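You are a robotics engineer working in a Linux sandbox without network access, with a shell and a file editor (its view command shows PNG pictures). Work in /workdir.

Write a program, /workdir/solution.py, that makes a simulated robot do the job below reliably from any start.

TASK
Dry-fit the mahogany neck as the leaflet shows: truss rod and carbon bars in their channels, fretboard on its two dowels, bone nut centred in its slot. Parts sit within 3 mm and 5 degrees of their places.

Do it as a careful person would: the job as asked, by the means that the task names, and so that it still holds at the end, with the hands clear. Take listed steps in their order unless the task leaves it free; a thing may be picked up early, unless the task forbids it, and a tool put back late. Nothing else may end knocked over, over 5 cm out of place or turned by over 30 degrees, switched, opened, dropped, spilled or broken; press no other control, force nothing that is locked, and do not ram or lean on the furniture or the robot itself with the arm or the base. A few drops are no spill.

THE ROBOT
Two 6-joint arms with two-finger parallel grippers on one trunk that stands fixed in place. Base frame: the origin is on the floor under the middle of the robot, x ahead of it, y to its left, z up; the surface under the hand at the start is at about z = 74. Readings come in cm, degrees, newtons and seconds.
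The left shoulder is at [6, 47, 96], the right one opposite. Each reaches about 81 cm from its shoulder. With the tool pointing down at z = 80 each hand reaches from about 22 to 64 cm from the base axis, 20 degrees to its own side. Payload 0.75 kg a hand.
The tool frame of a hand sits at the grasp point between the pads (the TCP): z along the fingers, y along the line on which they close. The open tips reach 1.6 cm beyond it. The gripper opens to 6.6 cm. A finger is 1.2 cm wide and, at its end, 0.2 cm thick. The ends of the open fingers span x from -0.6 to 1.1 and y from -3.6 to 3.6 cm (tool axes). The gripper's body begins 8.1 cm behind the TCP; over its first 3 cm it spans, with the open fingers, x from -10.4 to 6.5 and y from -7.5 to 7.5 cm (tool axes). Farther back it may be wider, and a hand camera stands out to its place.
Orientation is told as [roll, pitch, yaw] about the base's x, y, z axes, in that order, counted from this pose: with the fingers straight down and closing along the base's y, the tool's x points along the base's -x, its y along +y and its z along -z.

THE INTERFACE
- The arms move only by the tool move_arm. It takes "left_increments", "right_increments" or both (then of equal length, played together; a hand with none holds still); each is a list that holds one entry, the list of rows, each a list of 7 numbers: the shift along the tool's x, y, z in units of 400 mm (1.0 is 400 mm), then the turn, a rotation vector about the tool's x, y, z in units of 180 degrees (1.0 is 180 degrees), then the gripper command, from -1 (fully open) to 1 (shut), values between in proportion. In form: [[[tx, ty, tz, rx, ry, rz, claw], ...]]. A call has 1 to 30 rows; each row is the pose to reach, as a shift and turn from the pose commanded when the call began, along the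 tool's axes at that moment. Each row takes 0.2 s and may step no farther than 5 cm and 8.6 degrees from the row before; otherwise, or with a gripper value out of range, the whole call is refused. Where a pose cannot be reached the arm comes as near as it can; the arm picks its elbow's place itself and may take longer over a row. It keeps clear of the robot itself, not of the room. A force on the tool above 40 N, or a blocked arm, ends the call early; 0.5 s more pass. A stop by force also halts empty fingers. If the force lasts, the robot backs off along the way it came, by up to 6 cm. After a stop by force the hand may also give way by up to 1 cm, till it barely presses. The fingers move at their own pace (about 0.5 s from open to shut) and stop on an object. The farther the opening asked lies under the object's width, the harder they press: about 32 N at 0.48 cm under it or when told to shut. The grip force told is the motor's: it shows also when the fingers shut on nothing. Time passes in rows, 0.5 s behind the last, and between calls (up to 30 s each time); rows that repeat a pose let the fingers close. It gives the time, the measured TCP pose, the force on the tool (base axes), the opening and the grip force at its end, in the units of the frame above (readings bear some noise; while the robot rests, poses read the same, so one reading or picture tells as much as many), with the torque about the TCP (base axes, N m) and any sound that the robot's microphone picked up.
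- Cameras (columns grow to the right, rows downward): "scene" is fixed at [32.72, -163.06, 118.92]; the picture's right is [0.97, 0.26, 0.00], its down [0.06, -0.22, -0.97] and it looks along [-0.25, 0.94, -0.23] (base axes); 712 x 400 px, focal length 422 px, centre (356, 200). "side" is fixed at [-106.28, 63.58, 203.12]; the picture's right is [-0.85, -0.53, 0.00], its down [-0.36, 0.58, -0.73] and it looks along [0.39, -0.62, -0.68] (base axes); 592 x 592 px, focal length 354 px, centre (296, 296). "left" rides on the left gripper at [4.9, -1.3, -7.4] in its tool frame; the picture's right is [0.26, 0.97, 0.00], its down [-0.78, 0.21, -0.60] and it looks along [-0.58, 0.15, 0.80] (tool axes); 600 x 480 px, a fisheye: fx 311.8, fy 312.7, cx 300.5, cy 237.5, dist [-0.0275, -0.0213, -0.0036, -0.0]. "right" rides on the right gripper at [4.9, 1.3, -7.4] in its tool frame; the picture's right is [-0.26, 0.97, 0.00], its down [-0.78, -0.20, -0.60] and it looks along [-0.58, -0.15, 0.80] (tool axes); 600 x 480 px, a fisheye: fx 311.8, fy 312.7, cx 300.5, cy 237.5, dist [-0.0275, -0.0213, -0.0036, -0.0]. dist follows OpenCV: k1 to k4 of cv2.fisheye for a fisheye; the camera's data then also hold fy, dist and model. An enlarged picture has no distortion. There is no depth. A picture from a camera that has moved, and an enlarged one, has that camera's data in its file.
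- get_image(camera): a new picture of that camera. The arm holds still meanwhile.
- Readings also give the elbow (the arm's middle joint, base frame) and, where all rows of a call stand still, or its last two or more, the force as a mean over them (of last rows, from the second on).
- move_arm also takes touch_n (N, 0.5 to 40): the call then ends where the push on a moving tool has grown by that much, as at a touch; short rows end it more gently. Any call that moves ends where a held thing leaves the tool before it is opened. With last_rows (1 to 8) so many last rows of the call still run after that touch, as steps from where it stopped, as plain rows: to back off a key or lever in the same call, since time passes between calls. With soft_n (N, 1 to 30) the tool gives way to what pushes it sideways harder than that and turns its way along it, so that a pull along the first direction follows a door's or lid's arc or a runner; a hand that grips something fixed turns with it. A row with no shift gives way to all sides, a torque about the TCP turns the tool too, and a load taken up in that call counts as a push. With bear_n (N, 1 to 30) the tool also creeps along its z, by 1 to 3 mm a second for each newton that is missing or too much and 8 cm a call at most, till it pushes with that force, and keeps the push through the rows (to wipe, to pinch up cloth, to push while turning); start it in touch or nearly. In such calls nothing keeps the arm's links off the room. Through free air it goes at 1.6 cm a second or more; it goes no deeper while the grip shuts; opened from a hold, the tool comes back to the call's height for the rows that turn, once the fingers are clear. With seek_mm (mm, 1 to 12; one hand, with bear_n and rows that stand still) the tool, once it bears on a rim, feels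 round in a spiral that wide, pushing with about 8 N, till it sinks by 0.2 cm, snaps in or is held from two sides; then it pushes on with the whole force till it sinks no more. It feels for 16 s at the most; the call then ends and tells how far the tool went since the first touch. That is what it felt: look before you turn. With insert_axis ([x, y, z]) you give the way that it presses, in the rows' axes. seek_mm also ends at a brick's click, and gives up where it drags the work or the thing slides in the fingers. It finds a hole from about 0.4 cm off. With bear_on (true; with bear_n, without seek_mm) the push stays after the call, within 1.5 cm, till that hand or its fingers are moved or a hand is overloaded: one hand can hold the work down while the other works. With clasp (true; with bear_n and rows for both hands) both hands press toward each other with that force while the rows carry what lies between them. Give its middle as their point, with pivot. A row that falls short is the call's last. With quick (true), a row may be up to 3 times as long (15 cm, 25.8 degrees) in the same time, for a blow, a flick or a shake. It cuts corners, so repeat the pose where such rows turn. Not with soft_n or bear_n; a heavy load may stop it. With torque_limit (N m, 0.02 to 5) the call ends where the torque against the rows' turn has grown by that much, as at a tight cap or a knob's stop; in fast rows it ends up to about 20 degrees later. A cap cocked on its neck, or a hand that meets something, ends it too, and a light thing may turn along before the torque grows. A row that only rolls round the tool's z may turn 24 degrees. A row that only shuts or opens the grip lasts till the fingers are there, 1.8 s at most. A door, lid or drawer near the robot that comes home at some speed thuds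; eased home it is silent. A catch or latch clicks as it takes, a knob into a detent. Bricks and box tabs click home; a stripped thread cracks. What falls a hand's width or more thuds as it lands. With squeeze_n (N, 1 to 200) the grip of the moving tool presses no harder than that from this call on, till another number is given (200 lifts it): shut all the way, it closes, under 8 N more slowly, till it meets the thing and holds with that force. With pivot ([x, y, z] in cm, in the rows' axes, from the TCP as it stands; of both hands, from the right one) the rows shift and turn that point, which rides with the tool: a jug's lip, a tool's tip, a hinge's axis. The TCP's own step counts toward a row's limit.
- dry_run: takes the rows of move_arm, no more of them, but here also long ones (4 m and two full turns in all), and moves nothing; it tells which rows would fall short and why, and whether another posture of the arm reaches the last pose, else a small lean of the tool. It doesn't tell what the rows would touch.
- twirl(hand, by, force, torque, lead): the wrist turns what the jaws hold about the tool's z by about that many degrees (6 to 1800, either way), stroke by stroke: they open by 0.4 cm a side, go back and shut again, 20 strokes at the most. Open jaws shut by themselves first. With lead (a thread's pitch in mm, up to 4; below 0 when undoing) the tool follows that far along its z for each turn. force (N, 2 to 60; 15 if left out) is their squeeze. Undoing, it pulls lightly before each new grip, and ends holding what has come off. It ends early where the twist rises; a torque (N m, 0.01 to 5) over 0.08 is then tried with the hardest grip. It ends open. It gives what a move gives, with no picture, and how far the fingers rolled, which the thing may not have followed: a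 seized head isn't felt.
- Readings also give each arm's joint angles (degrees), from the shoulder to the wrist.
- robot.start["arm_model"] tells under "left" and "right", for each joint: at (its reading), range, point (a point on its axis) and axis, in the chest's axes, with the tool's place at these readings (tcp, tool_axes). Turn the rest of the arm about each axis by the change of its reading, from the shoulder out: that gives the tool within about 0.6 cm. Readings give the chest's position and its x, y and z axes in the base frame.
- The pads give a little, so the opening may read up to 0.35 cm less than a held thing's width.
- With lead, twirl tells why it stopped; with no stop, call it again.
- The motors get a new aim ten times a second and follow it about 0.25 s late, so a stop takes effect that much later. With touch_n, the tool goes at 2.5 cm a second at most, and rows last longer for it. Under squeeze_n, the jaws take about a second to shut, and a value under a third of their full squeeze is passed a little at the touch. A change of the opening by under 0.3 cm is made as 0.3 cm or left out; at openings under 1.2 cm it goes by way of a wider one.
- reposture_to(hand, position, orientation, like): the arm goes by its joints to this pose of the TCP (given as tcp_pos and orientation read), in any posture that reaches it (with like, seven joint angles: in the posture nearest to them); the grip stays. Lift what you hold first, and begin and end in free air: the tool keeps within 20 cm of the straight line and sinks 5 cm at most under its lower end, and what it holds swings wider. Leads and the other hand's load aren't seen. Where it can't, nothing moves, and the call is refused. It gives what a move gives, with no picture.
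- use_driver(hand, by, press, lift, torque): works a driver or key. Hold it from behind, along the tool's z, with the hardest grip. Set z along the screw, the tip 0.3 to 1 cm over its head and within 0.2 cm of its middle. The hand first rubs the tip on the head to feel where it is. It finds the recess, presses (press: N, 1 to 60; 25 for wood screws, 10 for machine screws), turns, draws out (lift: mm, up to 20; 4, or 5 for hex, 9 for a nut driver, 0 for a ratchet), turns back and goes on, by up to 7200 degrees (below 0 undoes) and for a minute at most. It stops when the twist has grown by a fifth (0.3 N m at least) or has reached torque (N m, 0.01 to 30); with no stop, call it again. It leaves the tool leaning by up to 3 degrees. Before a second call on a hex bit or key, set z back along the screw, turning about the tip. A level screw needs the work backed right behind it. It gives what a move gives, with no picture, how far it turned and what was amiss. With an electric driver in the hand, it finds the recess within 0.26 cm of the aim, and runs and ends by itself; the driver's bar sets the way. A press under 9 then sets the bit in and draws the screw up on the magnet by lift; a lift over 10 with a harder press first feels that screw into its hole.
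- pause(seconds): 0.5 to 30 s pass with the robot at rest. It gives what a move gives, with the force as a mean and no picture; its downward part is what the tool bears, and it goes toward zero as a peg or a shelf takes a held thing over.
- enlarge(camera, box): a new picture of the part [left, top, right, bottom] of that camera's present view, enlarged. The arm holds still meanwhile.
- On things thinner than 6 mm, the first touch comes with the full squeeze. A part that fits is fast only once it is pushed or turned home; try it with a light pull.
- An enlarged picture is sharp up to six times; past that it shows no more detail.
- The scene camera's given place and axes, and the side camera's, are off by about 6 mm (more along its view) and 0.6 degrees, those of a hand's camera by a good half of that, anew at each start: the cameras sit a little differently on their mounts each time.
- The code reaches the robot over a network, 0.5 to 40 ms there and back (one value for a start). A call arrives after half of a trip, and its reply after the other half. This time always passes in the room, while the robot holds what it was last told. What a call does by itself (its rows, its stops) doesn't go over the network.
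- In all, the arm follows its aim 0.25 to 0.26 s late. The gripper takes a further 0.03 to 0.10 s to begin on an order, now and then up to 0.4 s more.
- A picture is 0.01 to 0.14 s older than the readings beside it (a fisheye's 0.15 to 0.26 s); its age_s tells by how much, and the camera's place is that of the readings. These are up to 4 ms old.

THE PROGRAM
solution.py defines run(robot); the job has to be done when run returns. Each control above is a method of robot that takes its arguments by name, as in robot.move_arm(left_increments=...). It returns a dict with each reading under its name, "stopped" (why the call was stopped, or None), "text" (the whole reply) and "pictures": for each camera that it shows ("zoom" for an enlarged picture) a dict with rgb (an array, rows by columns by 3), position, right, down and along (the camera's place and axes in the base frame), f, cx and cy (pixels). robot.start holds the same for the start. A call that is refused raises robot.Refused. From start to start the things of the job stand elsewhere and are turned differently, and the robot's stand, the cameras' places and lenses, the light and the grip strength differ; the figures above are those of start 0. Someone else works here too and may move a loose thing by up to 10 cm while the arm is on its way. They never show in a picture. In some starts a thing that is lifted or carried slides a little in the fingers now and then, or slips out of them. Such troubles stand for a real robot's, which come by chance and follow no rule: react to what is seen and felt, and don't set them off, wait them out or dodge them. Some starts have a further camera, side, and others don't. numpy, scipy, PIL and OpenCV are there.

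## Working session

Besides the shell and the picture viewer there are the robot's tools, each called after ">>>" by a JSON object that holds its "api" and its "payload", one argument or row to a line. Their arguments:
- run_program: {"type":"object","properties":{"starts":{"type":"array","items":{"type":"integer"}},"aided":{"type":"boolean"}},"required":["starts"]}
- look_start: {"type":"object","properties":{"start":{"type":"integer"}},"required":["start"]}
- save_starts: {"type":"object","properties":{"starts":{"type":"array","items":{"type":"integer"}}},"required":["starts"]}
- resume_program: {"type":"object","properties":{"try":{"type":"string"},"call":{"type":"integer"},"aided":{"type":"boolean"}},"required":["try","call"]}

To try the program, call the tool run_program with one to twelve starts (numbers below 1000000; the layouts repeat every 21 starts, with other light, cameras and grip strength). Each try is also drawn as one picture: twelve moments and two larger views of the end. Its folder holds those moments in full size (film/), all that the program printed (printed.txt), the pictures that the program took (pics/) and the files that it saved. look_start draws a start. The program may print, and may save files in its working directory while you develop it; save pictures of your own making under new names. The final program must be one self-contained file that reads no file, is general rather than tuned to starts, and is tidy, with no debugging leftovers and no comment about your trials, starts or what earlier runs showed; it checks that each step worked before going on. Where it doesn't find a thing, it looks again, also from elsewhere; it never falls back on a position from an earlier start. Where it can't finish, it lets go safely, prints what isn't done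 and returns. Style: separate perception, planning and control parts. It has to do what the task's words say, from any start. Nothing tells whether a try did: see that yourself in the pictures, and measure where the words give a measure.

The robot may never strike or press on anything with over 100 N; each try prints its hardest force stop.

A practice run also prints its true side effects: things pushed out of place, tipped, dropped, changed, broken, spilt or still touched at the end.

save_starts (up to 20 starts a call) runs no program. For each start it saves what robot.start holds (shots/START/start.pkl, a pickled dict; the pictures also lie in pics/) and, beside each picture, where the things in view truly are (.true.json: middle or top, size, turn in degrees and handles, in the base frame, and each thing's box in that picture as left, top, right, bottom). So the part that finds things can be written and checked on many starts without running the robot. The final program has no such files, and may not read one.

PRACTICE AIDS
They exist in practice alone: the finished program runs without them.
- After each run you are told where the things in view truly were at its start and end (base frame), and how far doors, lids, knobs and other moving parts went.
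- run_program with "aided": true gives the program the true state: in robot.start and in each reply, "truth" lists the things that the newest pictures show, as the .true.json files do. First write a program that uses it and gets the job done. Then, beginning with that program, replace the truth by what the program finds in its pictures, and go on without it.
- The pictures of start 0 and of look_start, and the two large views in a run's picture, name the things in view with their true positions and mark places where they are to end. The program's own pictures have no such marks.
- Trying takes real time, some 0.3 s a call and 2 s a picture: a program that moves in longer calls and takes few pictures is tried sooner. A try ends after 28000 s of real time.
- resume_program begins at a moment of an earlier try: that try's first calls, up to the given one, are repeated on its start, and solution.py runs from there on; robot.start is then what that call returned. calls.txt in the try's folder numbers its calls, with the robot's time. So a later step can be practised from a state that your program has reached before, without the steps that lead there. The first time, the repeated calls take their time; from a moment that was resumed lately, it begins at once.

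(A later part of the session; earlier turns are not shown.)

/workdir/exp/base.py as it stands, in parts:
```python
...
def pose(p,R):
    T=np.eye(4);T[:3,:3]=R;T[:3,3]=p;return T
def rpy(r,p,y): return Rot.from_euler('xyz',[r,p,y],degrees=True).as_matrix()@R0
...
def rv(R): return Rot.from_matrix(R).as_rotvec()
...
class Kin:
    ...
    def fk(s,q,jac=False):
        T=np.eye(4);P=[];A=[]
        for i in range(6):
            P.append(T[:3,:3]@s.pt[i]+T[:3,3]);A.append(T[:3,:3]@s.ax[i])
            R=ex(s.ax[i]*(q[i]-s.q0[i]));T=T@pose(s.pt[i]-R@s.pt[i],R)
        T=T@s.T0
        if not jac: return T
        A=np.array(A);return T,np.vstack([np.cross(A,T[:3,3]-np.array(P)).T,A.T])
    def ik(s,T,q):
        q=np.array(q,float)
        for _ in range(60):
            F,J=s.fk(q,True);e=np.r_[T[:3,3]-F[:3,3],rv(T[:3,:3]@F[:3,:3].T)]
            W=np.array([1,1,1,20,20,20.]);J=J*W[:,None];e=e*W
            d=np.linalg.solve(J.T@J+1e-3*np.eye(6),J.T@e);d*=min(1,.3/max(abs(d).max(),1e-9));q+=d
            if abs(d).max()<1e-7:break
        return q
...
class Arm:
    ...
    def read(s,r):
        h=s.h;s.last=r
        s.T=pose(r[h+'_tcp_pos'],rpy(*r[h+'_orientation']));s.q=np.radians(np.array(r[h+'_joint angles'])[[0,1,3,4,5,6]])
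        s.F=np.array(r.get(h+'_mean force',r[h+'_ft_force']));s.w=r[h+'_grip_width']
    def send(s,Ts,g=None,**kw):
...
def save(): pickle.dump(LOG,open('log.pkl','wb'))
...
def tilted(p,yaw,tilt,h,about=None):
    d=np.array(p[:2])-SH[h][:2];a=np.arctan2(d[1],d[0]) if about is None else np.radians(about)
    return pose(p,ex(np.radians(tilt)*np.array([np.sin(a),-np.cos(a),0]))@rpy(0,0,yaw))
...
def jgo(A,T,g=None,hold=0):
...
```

```bash
cd /workdir; cat > exp/e6.py <<'E'
import sys;sys.stdout=open('out.txt','w',buffering=1)
def est(a):
    q=a.q.copy();W=np.r_[[1/.008]*3,[1/np.radians(.045)]*3];w=1/np.radians(.045)
    for _ in range(2):
        F,J=a.kin.fk(q,True);e=np.r_[a.T[:3,3]-F[:3,3],rv(a.T[:3,:3]@F[:3,:3].T)]
        q+=np.linalg.lstsq(np.vstack([J*W[:,None],np.eye(6)*w]),np.r_[e*W,(a.q-q)*w],rcond=None)[0]
    return q
def run(robot):
    R=Arm(robot,'right')
    T=tilted([52,-24,86],90,10,'right',90);jgo(R,T,hold=3);q0=R.qc.copy();fk=R.kin.fk;rad=np.radians;deg=np.degrees
    D=[]
    def step(d,n=1):
        R.send([fk(q0+rad(d))]*n);D.append(np.r_[d*np.ones(6),deg(est(R)-q0),R.F,R.last['t']])
    for d in np.r_[np.arange(0,2,.05),np.arange(2,-1,-.05),np.arange(-1,2,.1),np.arange(2,-1,-.1)]:step(d)
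    for j in(0,2,4,5):
        for i in range(3):step(np.zeros(6))
        for d in np.r_[np.arange(0,1.2,.06),np.arange(1.2,-.6,-.06)]:step(np.eye(6)[j]*d)
    np.save('D.npy',D)
    r=robot.reposture_to(hand='right',position=[50,-24,88],orientation=[0,0,90]);print(r['text']);R.read(r)
    R.cmd=pose([50,-24,88],rpy(0,0,90));print(deg(R.kin.ik(R.cmd,R.q)-est(R)))
    r=robot.pause(seconds=1);print(r['text'])
E
cat exp/base.py exp/e6.py > solution.py
cat > plot.py <<'E'
import cv2,numpy as np
COL=[(0,0,220),(0,150,0),(220,0,0),(0,140,255),(160,0,160),(120,120,0),(0,0,0)]
def panel(curves,W=1400,H=220,title=''):
    im=np.full((H,W,3),255,np.uint8);a=np.concatenate(curves);lo,hi=a.min(),a.max()+1e-9
    st=10**np.floor(np.log10((hi-lo)/2))
    if (hi-lo)/st>12:st*=5
    for y in np.arange(np.ceil(lo/st)*st,hi,st):
        v=int(H-8-(y-lo)/(hi-lo)*(H-16));cv2.line(im,(40,v),(W,v),(220,220,220));cv2.putText(im,'%.3g'%round(y,6),(0,v+4),0,.4,(0,0,0))
    for c,k in zip(curves,COL):
        p=np.c_[np.linspace(45,W-5,len(c)),H-8-(c-lo)/(hi-lo)*(H-16)].astype(np.int32);cv2.polylines(im,[p],False,k,1,cv2.LINE_AA)
        for q in p:cv2.circle(im,tuple(q),1,k,-1)
    cv2.putText(im,title,(50,14),0,.5,(0,0,0));return im
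E
```

```text
(no output)
```

>>> {"api": "run_program", "payload": {
  "starts": [0]
}}

```text
start 0: the program ran to its end; ended at 278 s after 375 calls; force stops 0; side effects: none; picture: runs/010_start0/film.png
truly, at the start (base frame, cm): blue truss rod middle [42.0, -28.9, 75.8], turned -89.0 degrees; carbon bar middle [33.6, -29.0, 75.7], turned -89.0 degrees; carbon bar middle [37.8, -28.9, 75.7], turned -89.0 degrees; dotted fretboard middle [63.4, -23.4, 75.7], turned -89.0 degrees; black dowel middle [33.5, -0.2, 74.9], turned -146.0 degrees; black dowel middle [32.4, 2.4, 74.9], turned 121.0 degrees; bone top nut middle [46.0, 16.7, 74.6], turned 89.0 degrees; dowel block middle [39.5, 9.0, 75.0], turned -90.0 degrees; rod rest middle [37.8, -28.9, 74.8], turned -89.0 degrees; mahogany neck middle [53.0, -15.4, 76.0], turned -90.0 degrees; gold speed knob middle [43.5, -57.3, 76.5], turned 90.0 degrees; gold speed knob middle [37.7, -57.3, 76.5], turned 90.0 degrees; thumbwheel post middle [49.3, -57.5, 76.5], turned 90.0 degrees; tailpiece stud middle [54.5, -57.5, 76.3], turned 90.0 degrees; cream switch tip middle [43.5, -62.5, 77.0], turned 90.0 degrees; gold speed knob middle [37.7, -62.5, 76.5], turned 90.0 degrees
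truly, at the end (base frame, cm): blue truss rod middle [42.0, -28.9, 75.8], turned -89.0 degrees; carbon bar middle [33.6, -29.0, 75.7], turned -89.0 degrees; carbon bar middle [37.8, -28.9, 75.7], turned -89.0 degrees; dotted fretboard middle [63.4, -23.4, 75.7], turned -89.0 degrees; black dowel middle [33.5, -0.2, 74.9], turned -146.0 degrees; black dowel middle [32.4, 2.4, 74.9], turned 121.0 degrees; bone top nut middle [46.0, 16.7, 74.6], turned 89.0 degrees; mahogany neck middle [53.0, -15.4, 76.0], turned -90.0 degrees; rod rest middle [37.8, -28.9, 74.8], turned -89.0 degrees; fretboard rest middle [63.4, -23.4, 74.7], turned -89.0 degrees; dowel block middle [39.5, 9.0, 75.0], turned -90.0 degrees; neck leaflet middle [83.2, -14.3, 87.3], turned -79.0 degrees; thumbwheel post middle [49.3, -57.5, 76.5], turned 90.0 degrees; tailpiece stud middle [54.5, -57.5, 76.3], turned 90.0 degrees; gold speed knob middle [43.5, -57.3, 76.5], turned 90.0 degrees; gold speed knob middle [37.7, -57.3, 76.5], turned 90.0 degrees
```

```bash
cd /workdir; cat runs/010_start0/out.txt; python3 -c "
from plot import *
D=np.load('runs/010_start0/D.npy')
cv2.imwrite('v/a.png',np.vstack([panel([D[:,j],D[:,6+j]],title='J%d'%(j+1),W=1600,H=200) for j in range(6)]))"
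```

```text
t: 276.3
left_tcp_pos: [35.08, 3.63, 99.29]
left_orientation: [1.1, 0.8, -0.4]
left_ft_force: [-0.1, -0.6, -0.6]
left_torque: [-0.01, 0.02, 0.0]
left_grip_width: 6.61
left_grasp_force: 0.0
left_joint angles: [56.1, 37.1, 0.0, 47.3, 0.1, 97.0, 55.7]
left_elbow: [18.72, 28.01, 116.3]
right_tcp_pos: [49.7, -24.09, 86.19]
right_orientation: [2.0, 0.4, 90.3]
right_ft_force: [6.5, 3.5, -2.3]
right_torque: [0.09, -0.01, 0.04]
right_grip_width: 6.61
right_grasp_force: 0.0
right_joint angles: [27.4, 35.1, 0.0, 76.4, 0.5, 70.5, -63.1]
right_elbow: [25.6, -36.79, 117.08]
chest position: [-0.02, 0.01, 95.98]
chest axes: [[1.0, 0.0, 0.0], [0.0, 1.0, 0.0], [0.0, 0.0, 1.0]]
[ 0.152 -2.026 -0.126 -0.575  0.208  0.653]
t: 277.8
left_tcp_pos: [35.08, 3.63, 99.29]
left_orientation: [1.1, 0.8, -0.4]
left_ft_force: [-0.3, -0.2, 0.9]
left_mean force: [0.08, 0.13, 0.02]
left_torque: [0.0, -0.03, 0.02]
left_grip_width: 6.61
left_grasp_force: 0.0
left_joint angles: [56.1, 37.1, 0.0, 47.3, 0.1, 97.0, 55.7]
left_elbow: [18.72, 28.01, 116.3]
right_tcp_pos: [49.67, -24.3, 86.24]
right_orientation: [1.9, 0.8, 90.2]
right_ft_force: [5.5, 2.5, -2.2]
right_mean force: [5.8, 2.89, -1.89]
right_torque: [0.02, -0.02, 0.07]
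right_grip_width: 6.61
right_grasp_force: 0.1
right_joint angles: [27.4, 34.9, 0.0, 76.6, 0.1, 70.6, -62.8]
right_elbow: [25.59, -36.8, 117.2]
chest position: [-0.02, 0.01, 95.98]
chest axes: [[1.0, 0.0, 0.0], [0.0, 1.0, 0.0], [0.0, 0.0, 1.0]]
```

View /workdir/v/a.png

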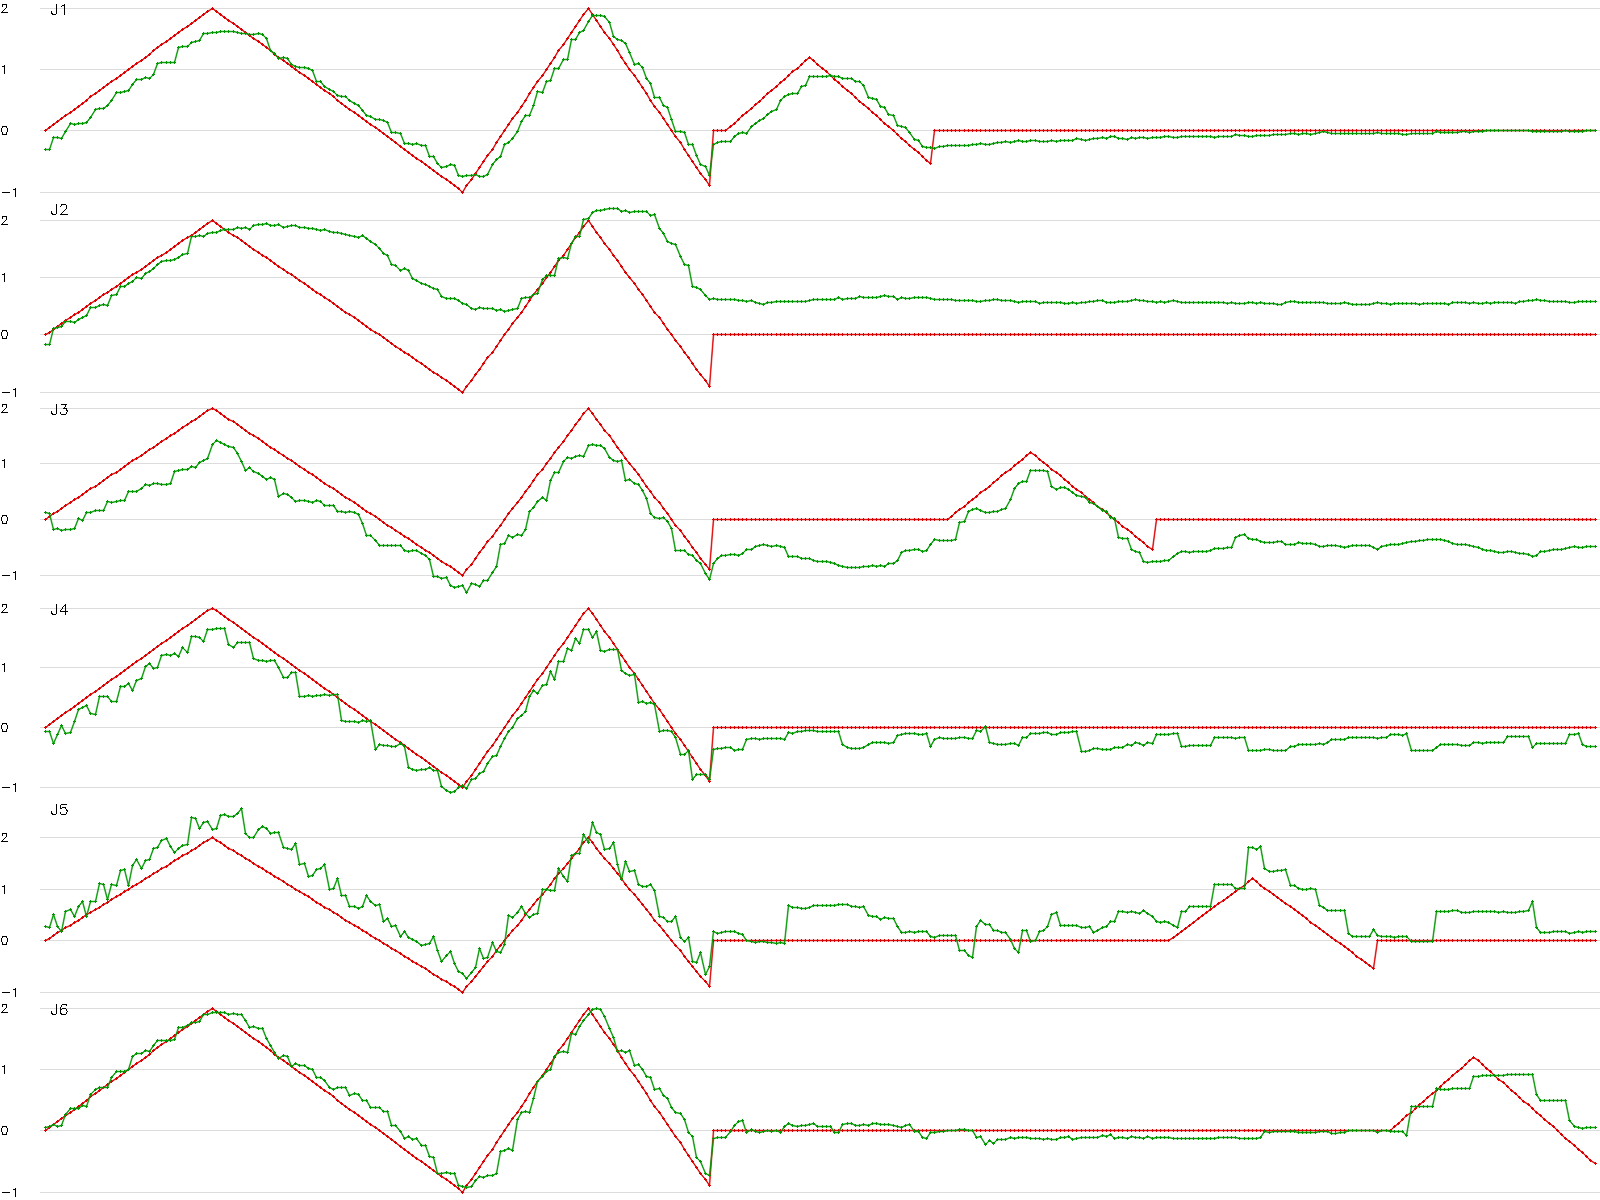

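```bash
cd /workdir; cat > exp/e7.py <<'E'
import sys;sys.stdout=open('out.txt','w',buffering=1)
def est(a):
    q=a.q.copy();W=np.r_[[1/.008]*3,[1/np.radians(.045)]*3];w=1/np.radians(.045)
    for _ in range(2):
        F,J=a.kin.fk(q,True);e=np.r_[a.T[:3,3]-F[:3,3],rv(a.T[:3,:3]@F[:3,:3].T)]
        q+=np.linalg.lstsq(np.vstack([J*W[:,None],np.eye(6)*w]),np.r_[e*W,(a.q-q)*w],rcond=None)[0]
    return q
def run(robot):
    R=Arm(robot,'right')
    T=tilted([52,-24,86],90,10,'right',90);jgo(R,T,hold=3);q0=R.qc.copy();fk=R.kin.fk;rad=np.radians;deg=np.degrees
    D=[]
    def rec(d):
        q=est(R);F,J=fk(q,True);tau=J.T@np.r_[np.array(R.F)/100,R.last['right_torque']]
        D.append(np.r_[d*np.ones(6),deg(q-q0),tau,deg(R.q-q0),R.T[:3,3]-T[:3,3],deg(rv(R.T[:3,:3]@T[:3,:3].T))])
    up=lambda h:pose(T[:3,3]+[0,0,h],T[:3,:3])
    for i in range(20):R.send([T]*4);rec(0)
    for i in range(20):R.send([up(1.5)]*2+[up(1),up(.5)]+[T]*4);rec(0)
    for i in range(20):R.send([up(1.5)]*2+[up(h) for h in np.linspace(1.4,0,15)]+[T]*4);rec(0)
    for i in range(20):
        R.send([fk(q0+rad(np.eye(6)[5]*(i%2)))]*4);rec(np.eye(6)[5]*(i%2))
    for i in range(20):
        R.send([fk(q0+rad(np.eye(6)[1]*(i%2)*-.7))]*4);rec(np.eye(6)[1]*(i%2)*-.7)
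    for i in range(20):
        R.send([fk(q0+rad(np.eye(6)[0]*(i%2)*.2))]*4);rec(np.eye(6)[0]*(i%2)*.2)
    for i in range(20):
        R.send([fk(q0+rad(np.eye(6)[0]*(i%2)*.05))]*4);rec(np.eye(6)[0]*(i%2)*.05)
    for i in range(20):
        R.send([fk(q0+rad(np.eye(6)[4]*(i%2)*.6))]*4);rec(np.eye(6)[4]*(i%2)*.6)
    np.save('D.npy',D)
E
cat exp/base.py exp/e7.py > solution.py
```

```text
(no output)
```

>>> {"api": "run_program", "payload": {
  "starts": [0]
}}

```text
start 0: the program ran to its end; ended at 300 s after 161 calls; force stops 0; side effects: none; picture: runs/011_start0/film.png
truly, at the start (base frame, cm): blue truss rod middle [42.0, -28.9, 75.8], turned -89.0 degrees; carbon bar middle [33.6, -29.0, 75.7], turned -89.0 degrees; carbon bar middle [37.8, -28.9, 75.7], turned -89.0 degrees; dotted fretboard middle [63.4, -23.4, 75.7], turned -89.0 degrees; black dowel middle [33.5, -0.2, 74.9], turned -146.0 degrees; black dowel middle [32.4, 2.4, 74.9], turned 121.0 degrees; bone top nut middle [46.0, 16.7, 74.6], turned 89.0 degrees; dowel block middle [39.5, 9.0, 75.0], turned -90.0 degrees; rod rest middle [37.8, -28.9, 74.8], turned -89.0 degrees; mahogany neck middle [53.0, -15.4, 76.0], turned -90.0 degrees; gold speed knob middle [43.5, -57.3, 76.5], turned 90.0 degrees; gold speed knob middle [37.7, -57.3, 76.5], turned 90.0 degrees; thumbwheel post middle [49.3, -57.5, 76.5], turned 90.0 degrees; tailpiece stud middle [54.5, -57.5, 76.3], turned 90.0 degrees; cream switch tip middle [43.5, -62.5, 77.0], turned 90.0 degrees; gold speed knob middle [37.7, -62.5, 76.5], turned 90.0 degrees
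truly, at the end (base frame, cm): blue truss rod middle [42.0, -28.9, 75.8], turned -89.0 degrees; carbon bar middle [33.6, -29.0, 75.7], turned -89.0 degrees; carbon bar middle [37.8, -28.9, 75.7], turned -89.0 degrees; dotted fretboard middle [63.4, -23.4, 75.7], turned -89.0 degrees; black dowel middle [33.5, -0.2, 74.9], turned -146.0 degrees; black dowel middle [32.4, 2.4, 74.9], turned 121.0 degrees; bone top nut middle [46.0, 16.7, 74.6], turned 89.0 degrees; mahogany neck middle [53.0, -15.4, 76.0], turned -90.0 degrees; fretboard rest middle [63.4, -23.4, 74.7], turned -89.0 degrees; rod rest middle [37.8, -28.9, 74.8], turned -89.0 degrees; dowel block middle [39.5, 9.0, 75.0], turned -90.0 degrees; neck leaflet middle [83.2, -14.3, 87.3], turned -79.0 degrees; tailpiece stud middle [54.5, -57.5, 76.3], turned 90.0 degrees; thumbwheel post middle [49.3, -57.5, 76.5], turned 90.0 degrees; gold speed knob middle [43.5, -57.3, 76.5], turned 90.0 degrees; gold speed knob middle [37.7, -57.3, 76.5], turned 90.0 degrees
```

```bash
cd /workdir; python3 -c "
from plot import *
D=np.load('runs/011_start0/D.npy')
cv2.imwrite('v/a.png',np.vstack([panel([D[:,j],D[:,6+j],D[:,12+j]*[.3,.3,.3,1,1,3][j],D[:,18+j]],title='J%d cmd,est,tau,read'%(j+1),W=1600,H=180) for j in range(6)]+[panel(list(D[:,24:27].T),W=1600,H=200,title='xyz')]))"
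```

```text
(no output)
```

View /workdir/v/a.png

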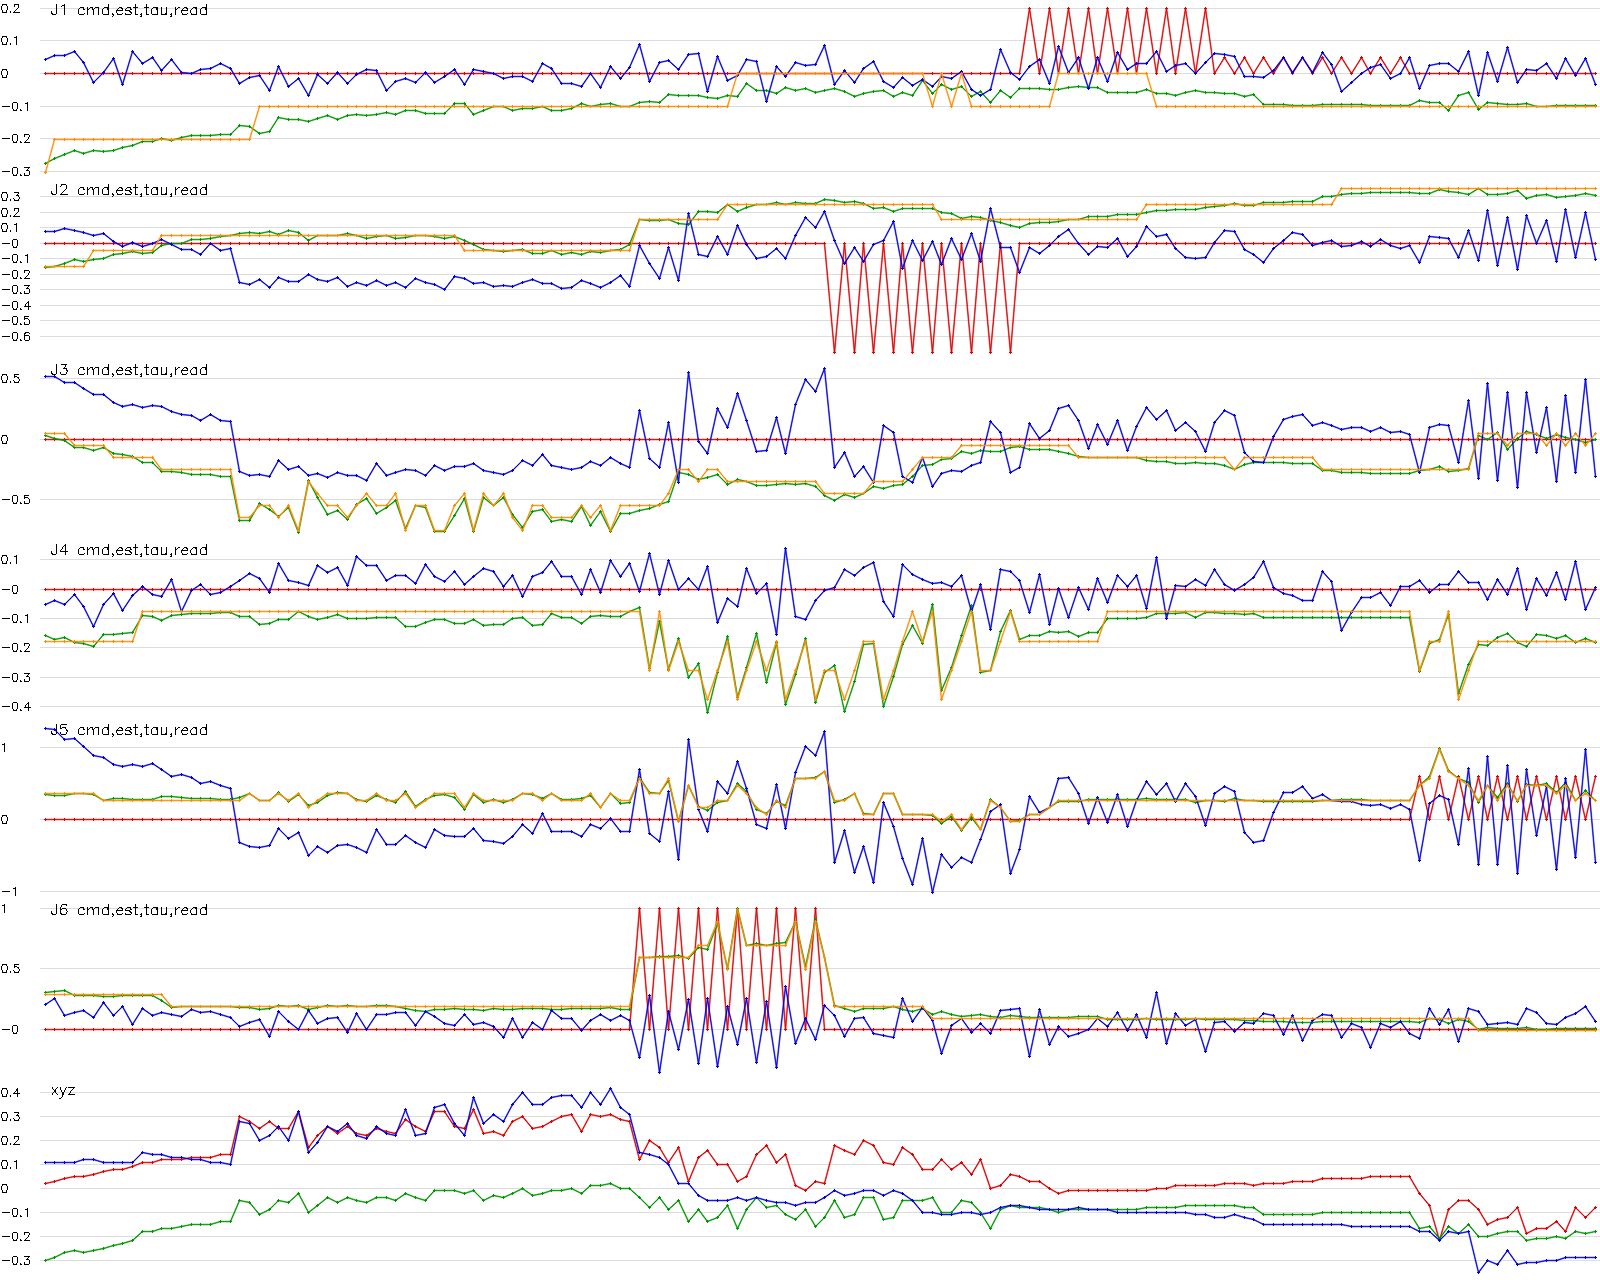

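```bash
cd /workdir
timeout 500 python3 exp/arm_fit.py 2>&1 | grep -v "^gb \|^gs\|^gl\|^gbse" | cut -c1-260; df -h /workdir | tail -1; cat runs/011_start0/calls.txt | head -5
```

```text
right mount [ 4.806  1.317 -7.434] [0.029 0.043 0.017]
tau range [ 0.     2.059  2.657 -0.065  0.041 -0.03 ] [0.    8.613 3.792 0.055 0.414 0.021]
       med [0.039 0.056 0.07  0.109 0.139 0.065] rms [0.103 0.128 0.122 0.321 0.247 0.115]
g      med [0.044 0.069 0.049 0.126 0.105 0.063] rms [0.092 0.13  0.099 0.332 0.249 0.115]
     mount [-0.137 -0.297 -0.287  0.111 -0.202 -0.139] base [-0.  0. -0. -0.  0.] off [ 1.442 -0.745  0.948 -3.171 -1.645 -0.749] rest [ 0.08  -0.035 -0.177 -0.074]
gB     med [0.039 0.03  0.042 0.07  0.129 0.048] rms [0.069 0.072 0.093 0.281 0.216 0.098]
gbs    med [0.051 0.059 0.044 0.113 0.109 0.056] rms [0.088 0.122 0.097 0.319 0.254 0.107]
     mount [-0.132 -0.332 -0.232  0.113 -0.212 -0.146] base [-0. -0. -0. -0. -0.] off [ 1.424 -1.008  0.789 -3.176 -1.724 -0.765] rest [ 0.108  0.015  3.474 -0.406  0.038 -0.027  0.027 -0.054 -0.033 -0.007 -0.237  0.223 -0.005]
gbsl   med [0.041 0.058 0.04  0.106 0.114 0.053] rms [0.09  0.111 0.102 0.295 0.241 0.093]
gbslB  med [0.035 0.028 0.04  0.066 0.109 0.033] rms [0.076 0.069 0.085 0.282 0.207 0.084]
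     mount [-0.146 -0.379 -0.176  0.143 -0.122 -0.091] base [-0.751 -0.28  -0.431 -0.31   0.169] off [ 0.853 -0.371 -1.066 -2.911 -0.845 -1.447] rest [ 0.007  0.254 -0.338 -2.52   0.015 -0.014  0.011  0.005  0.016 -0.004 -0.078  0.241 -0.236  0.019  0.032 -0.2
left mount [ 4.831 -1.291 -7.363] [0.017 0.024 0.017]
tau range [ 0.     5.237  3.162 -0.087  0.057 -0.031] [0.    9.399 3.949 0.057 0.423 0.034]
       med [0.033 0.063 0.044 0.069 0.098 0.047] rms [0.085 0.078 0.053 0.095 0.261 0.06 ]
g      med [0.035 0.066 0.042 0.082 0.089 0.043] rms [0.086 0.076 0.054 0.095 0.261 0.058]
     mount [ 0.351 -0.059 -0.116 -0.07   0.146  0.071] base [-0.  0.  0.  0. -0.] off [ 0.782  0.631 -0.256 -2.621  0.359  0.253] rest [-0.012 -0.03  -0.259 -0.252]
gB     med [0.027 0.028 0.027 0.055 0.116 0.05 ] rms [0.073 0.043 0.052 0.086 0.252 0.057]
gbs    med [0.03  0.047 0.042 0.086 0.113 0.039] rms [0.072 0.065 0.06  0.106 0.263 0.062]
     mount [ 0.363 -0.074 -0.097 -0.09   0.14   0.066] base [-0. -0.  0.  0.  0.] off [ 0.791  0.65  -0.57  -2.62   1.024  0.262] rest [-0.013  0.039 -1.725 -0.182  0.015  0.059  0.104 -0.01   0.021 -0.006  0.124 -0.623 -0.053]
gbsl   med [0.032 0.033 0.045 0.082 0.102 0.056] rms [0.058 0.046 0.062 0.1   0.242 0.065]
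gbslB  med [0.023 0.027 0.03  0.058 0.095 0.049] rms [0.058 0.034 0.048 0.086 0.236 0.064]
     mount [ 0.371 -0.21   0.006 -0.14   0.077  0.02 ] base [ 0.309  0.279 -0.145  0.23  -0.043] off [ 0.881 -1.679  0.339 -2.544  0.649  0.344] rest [ 0.176 -0.074 -1.09  -0.247  0.008  0.018  0.038 -0.008  0.054  0.007  0.043 -0.239 -0.034  0.189 -0.479  0.2
/dev/vda        252G  1.8G   80G   3% /
1 3.8 s move_arm
2 5.1 s move_arm
3 6.4 s move_arm
4 7.7 s move_arm
5 9.1 s move_arm
```

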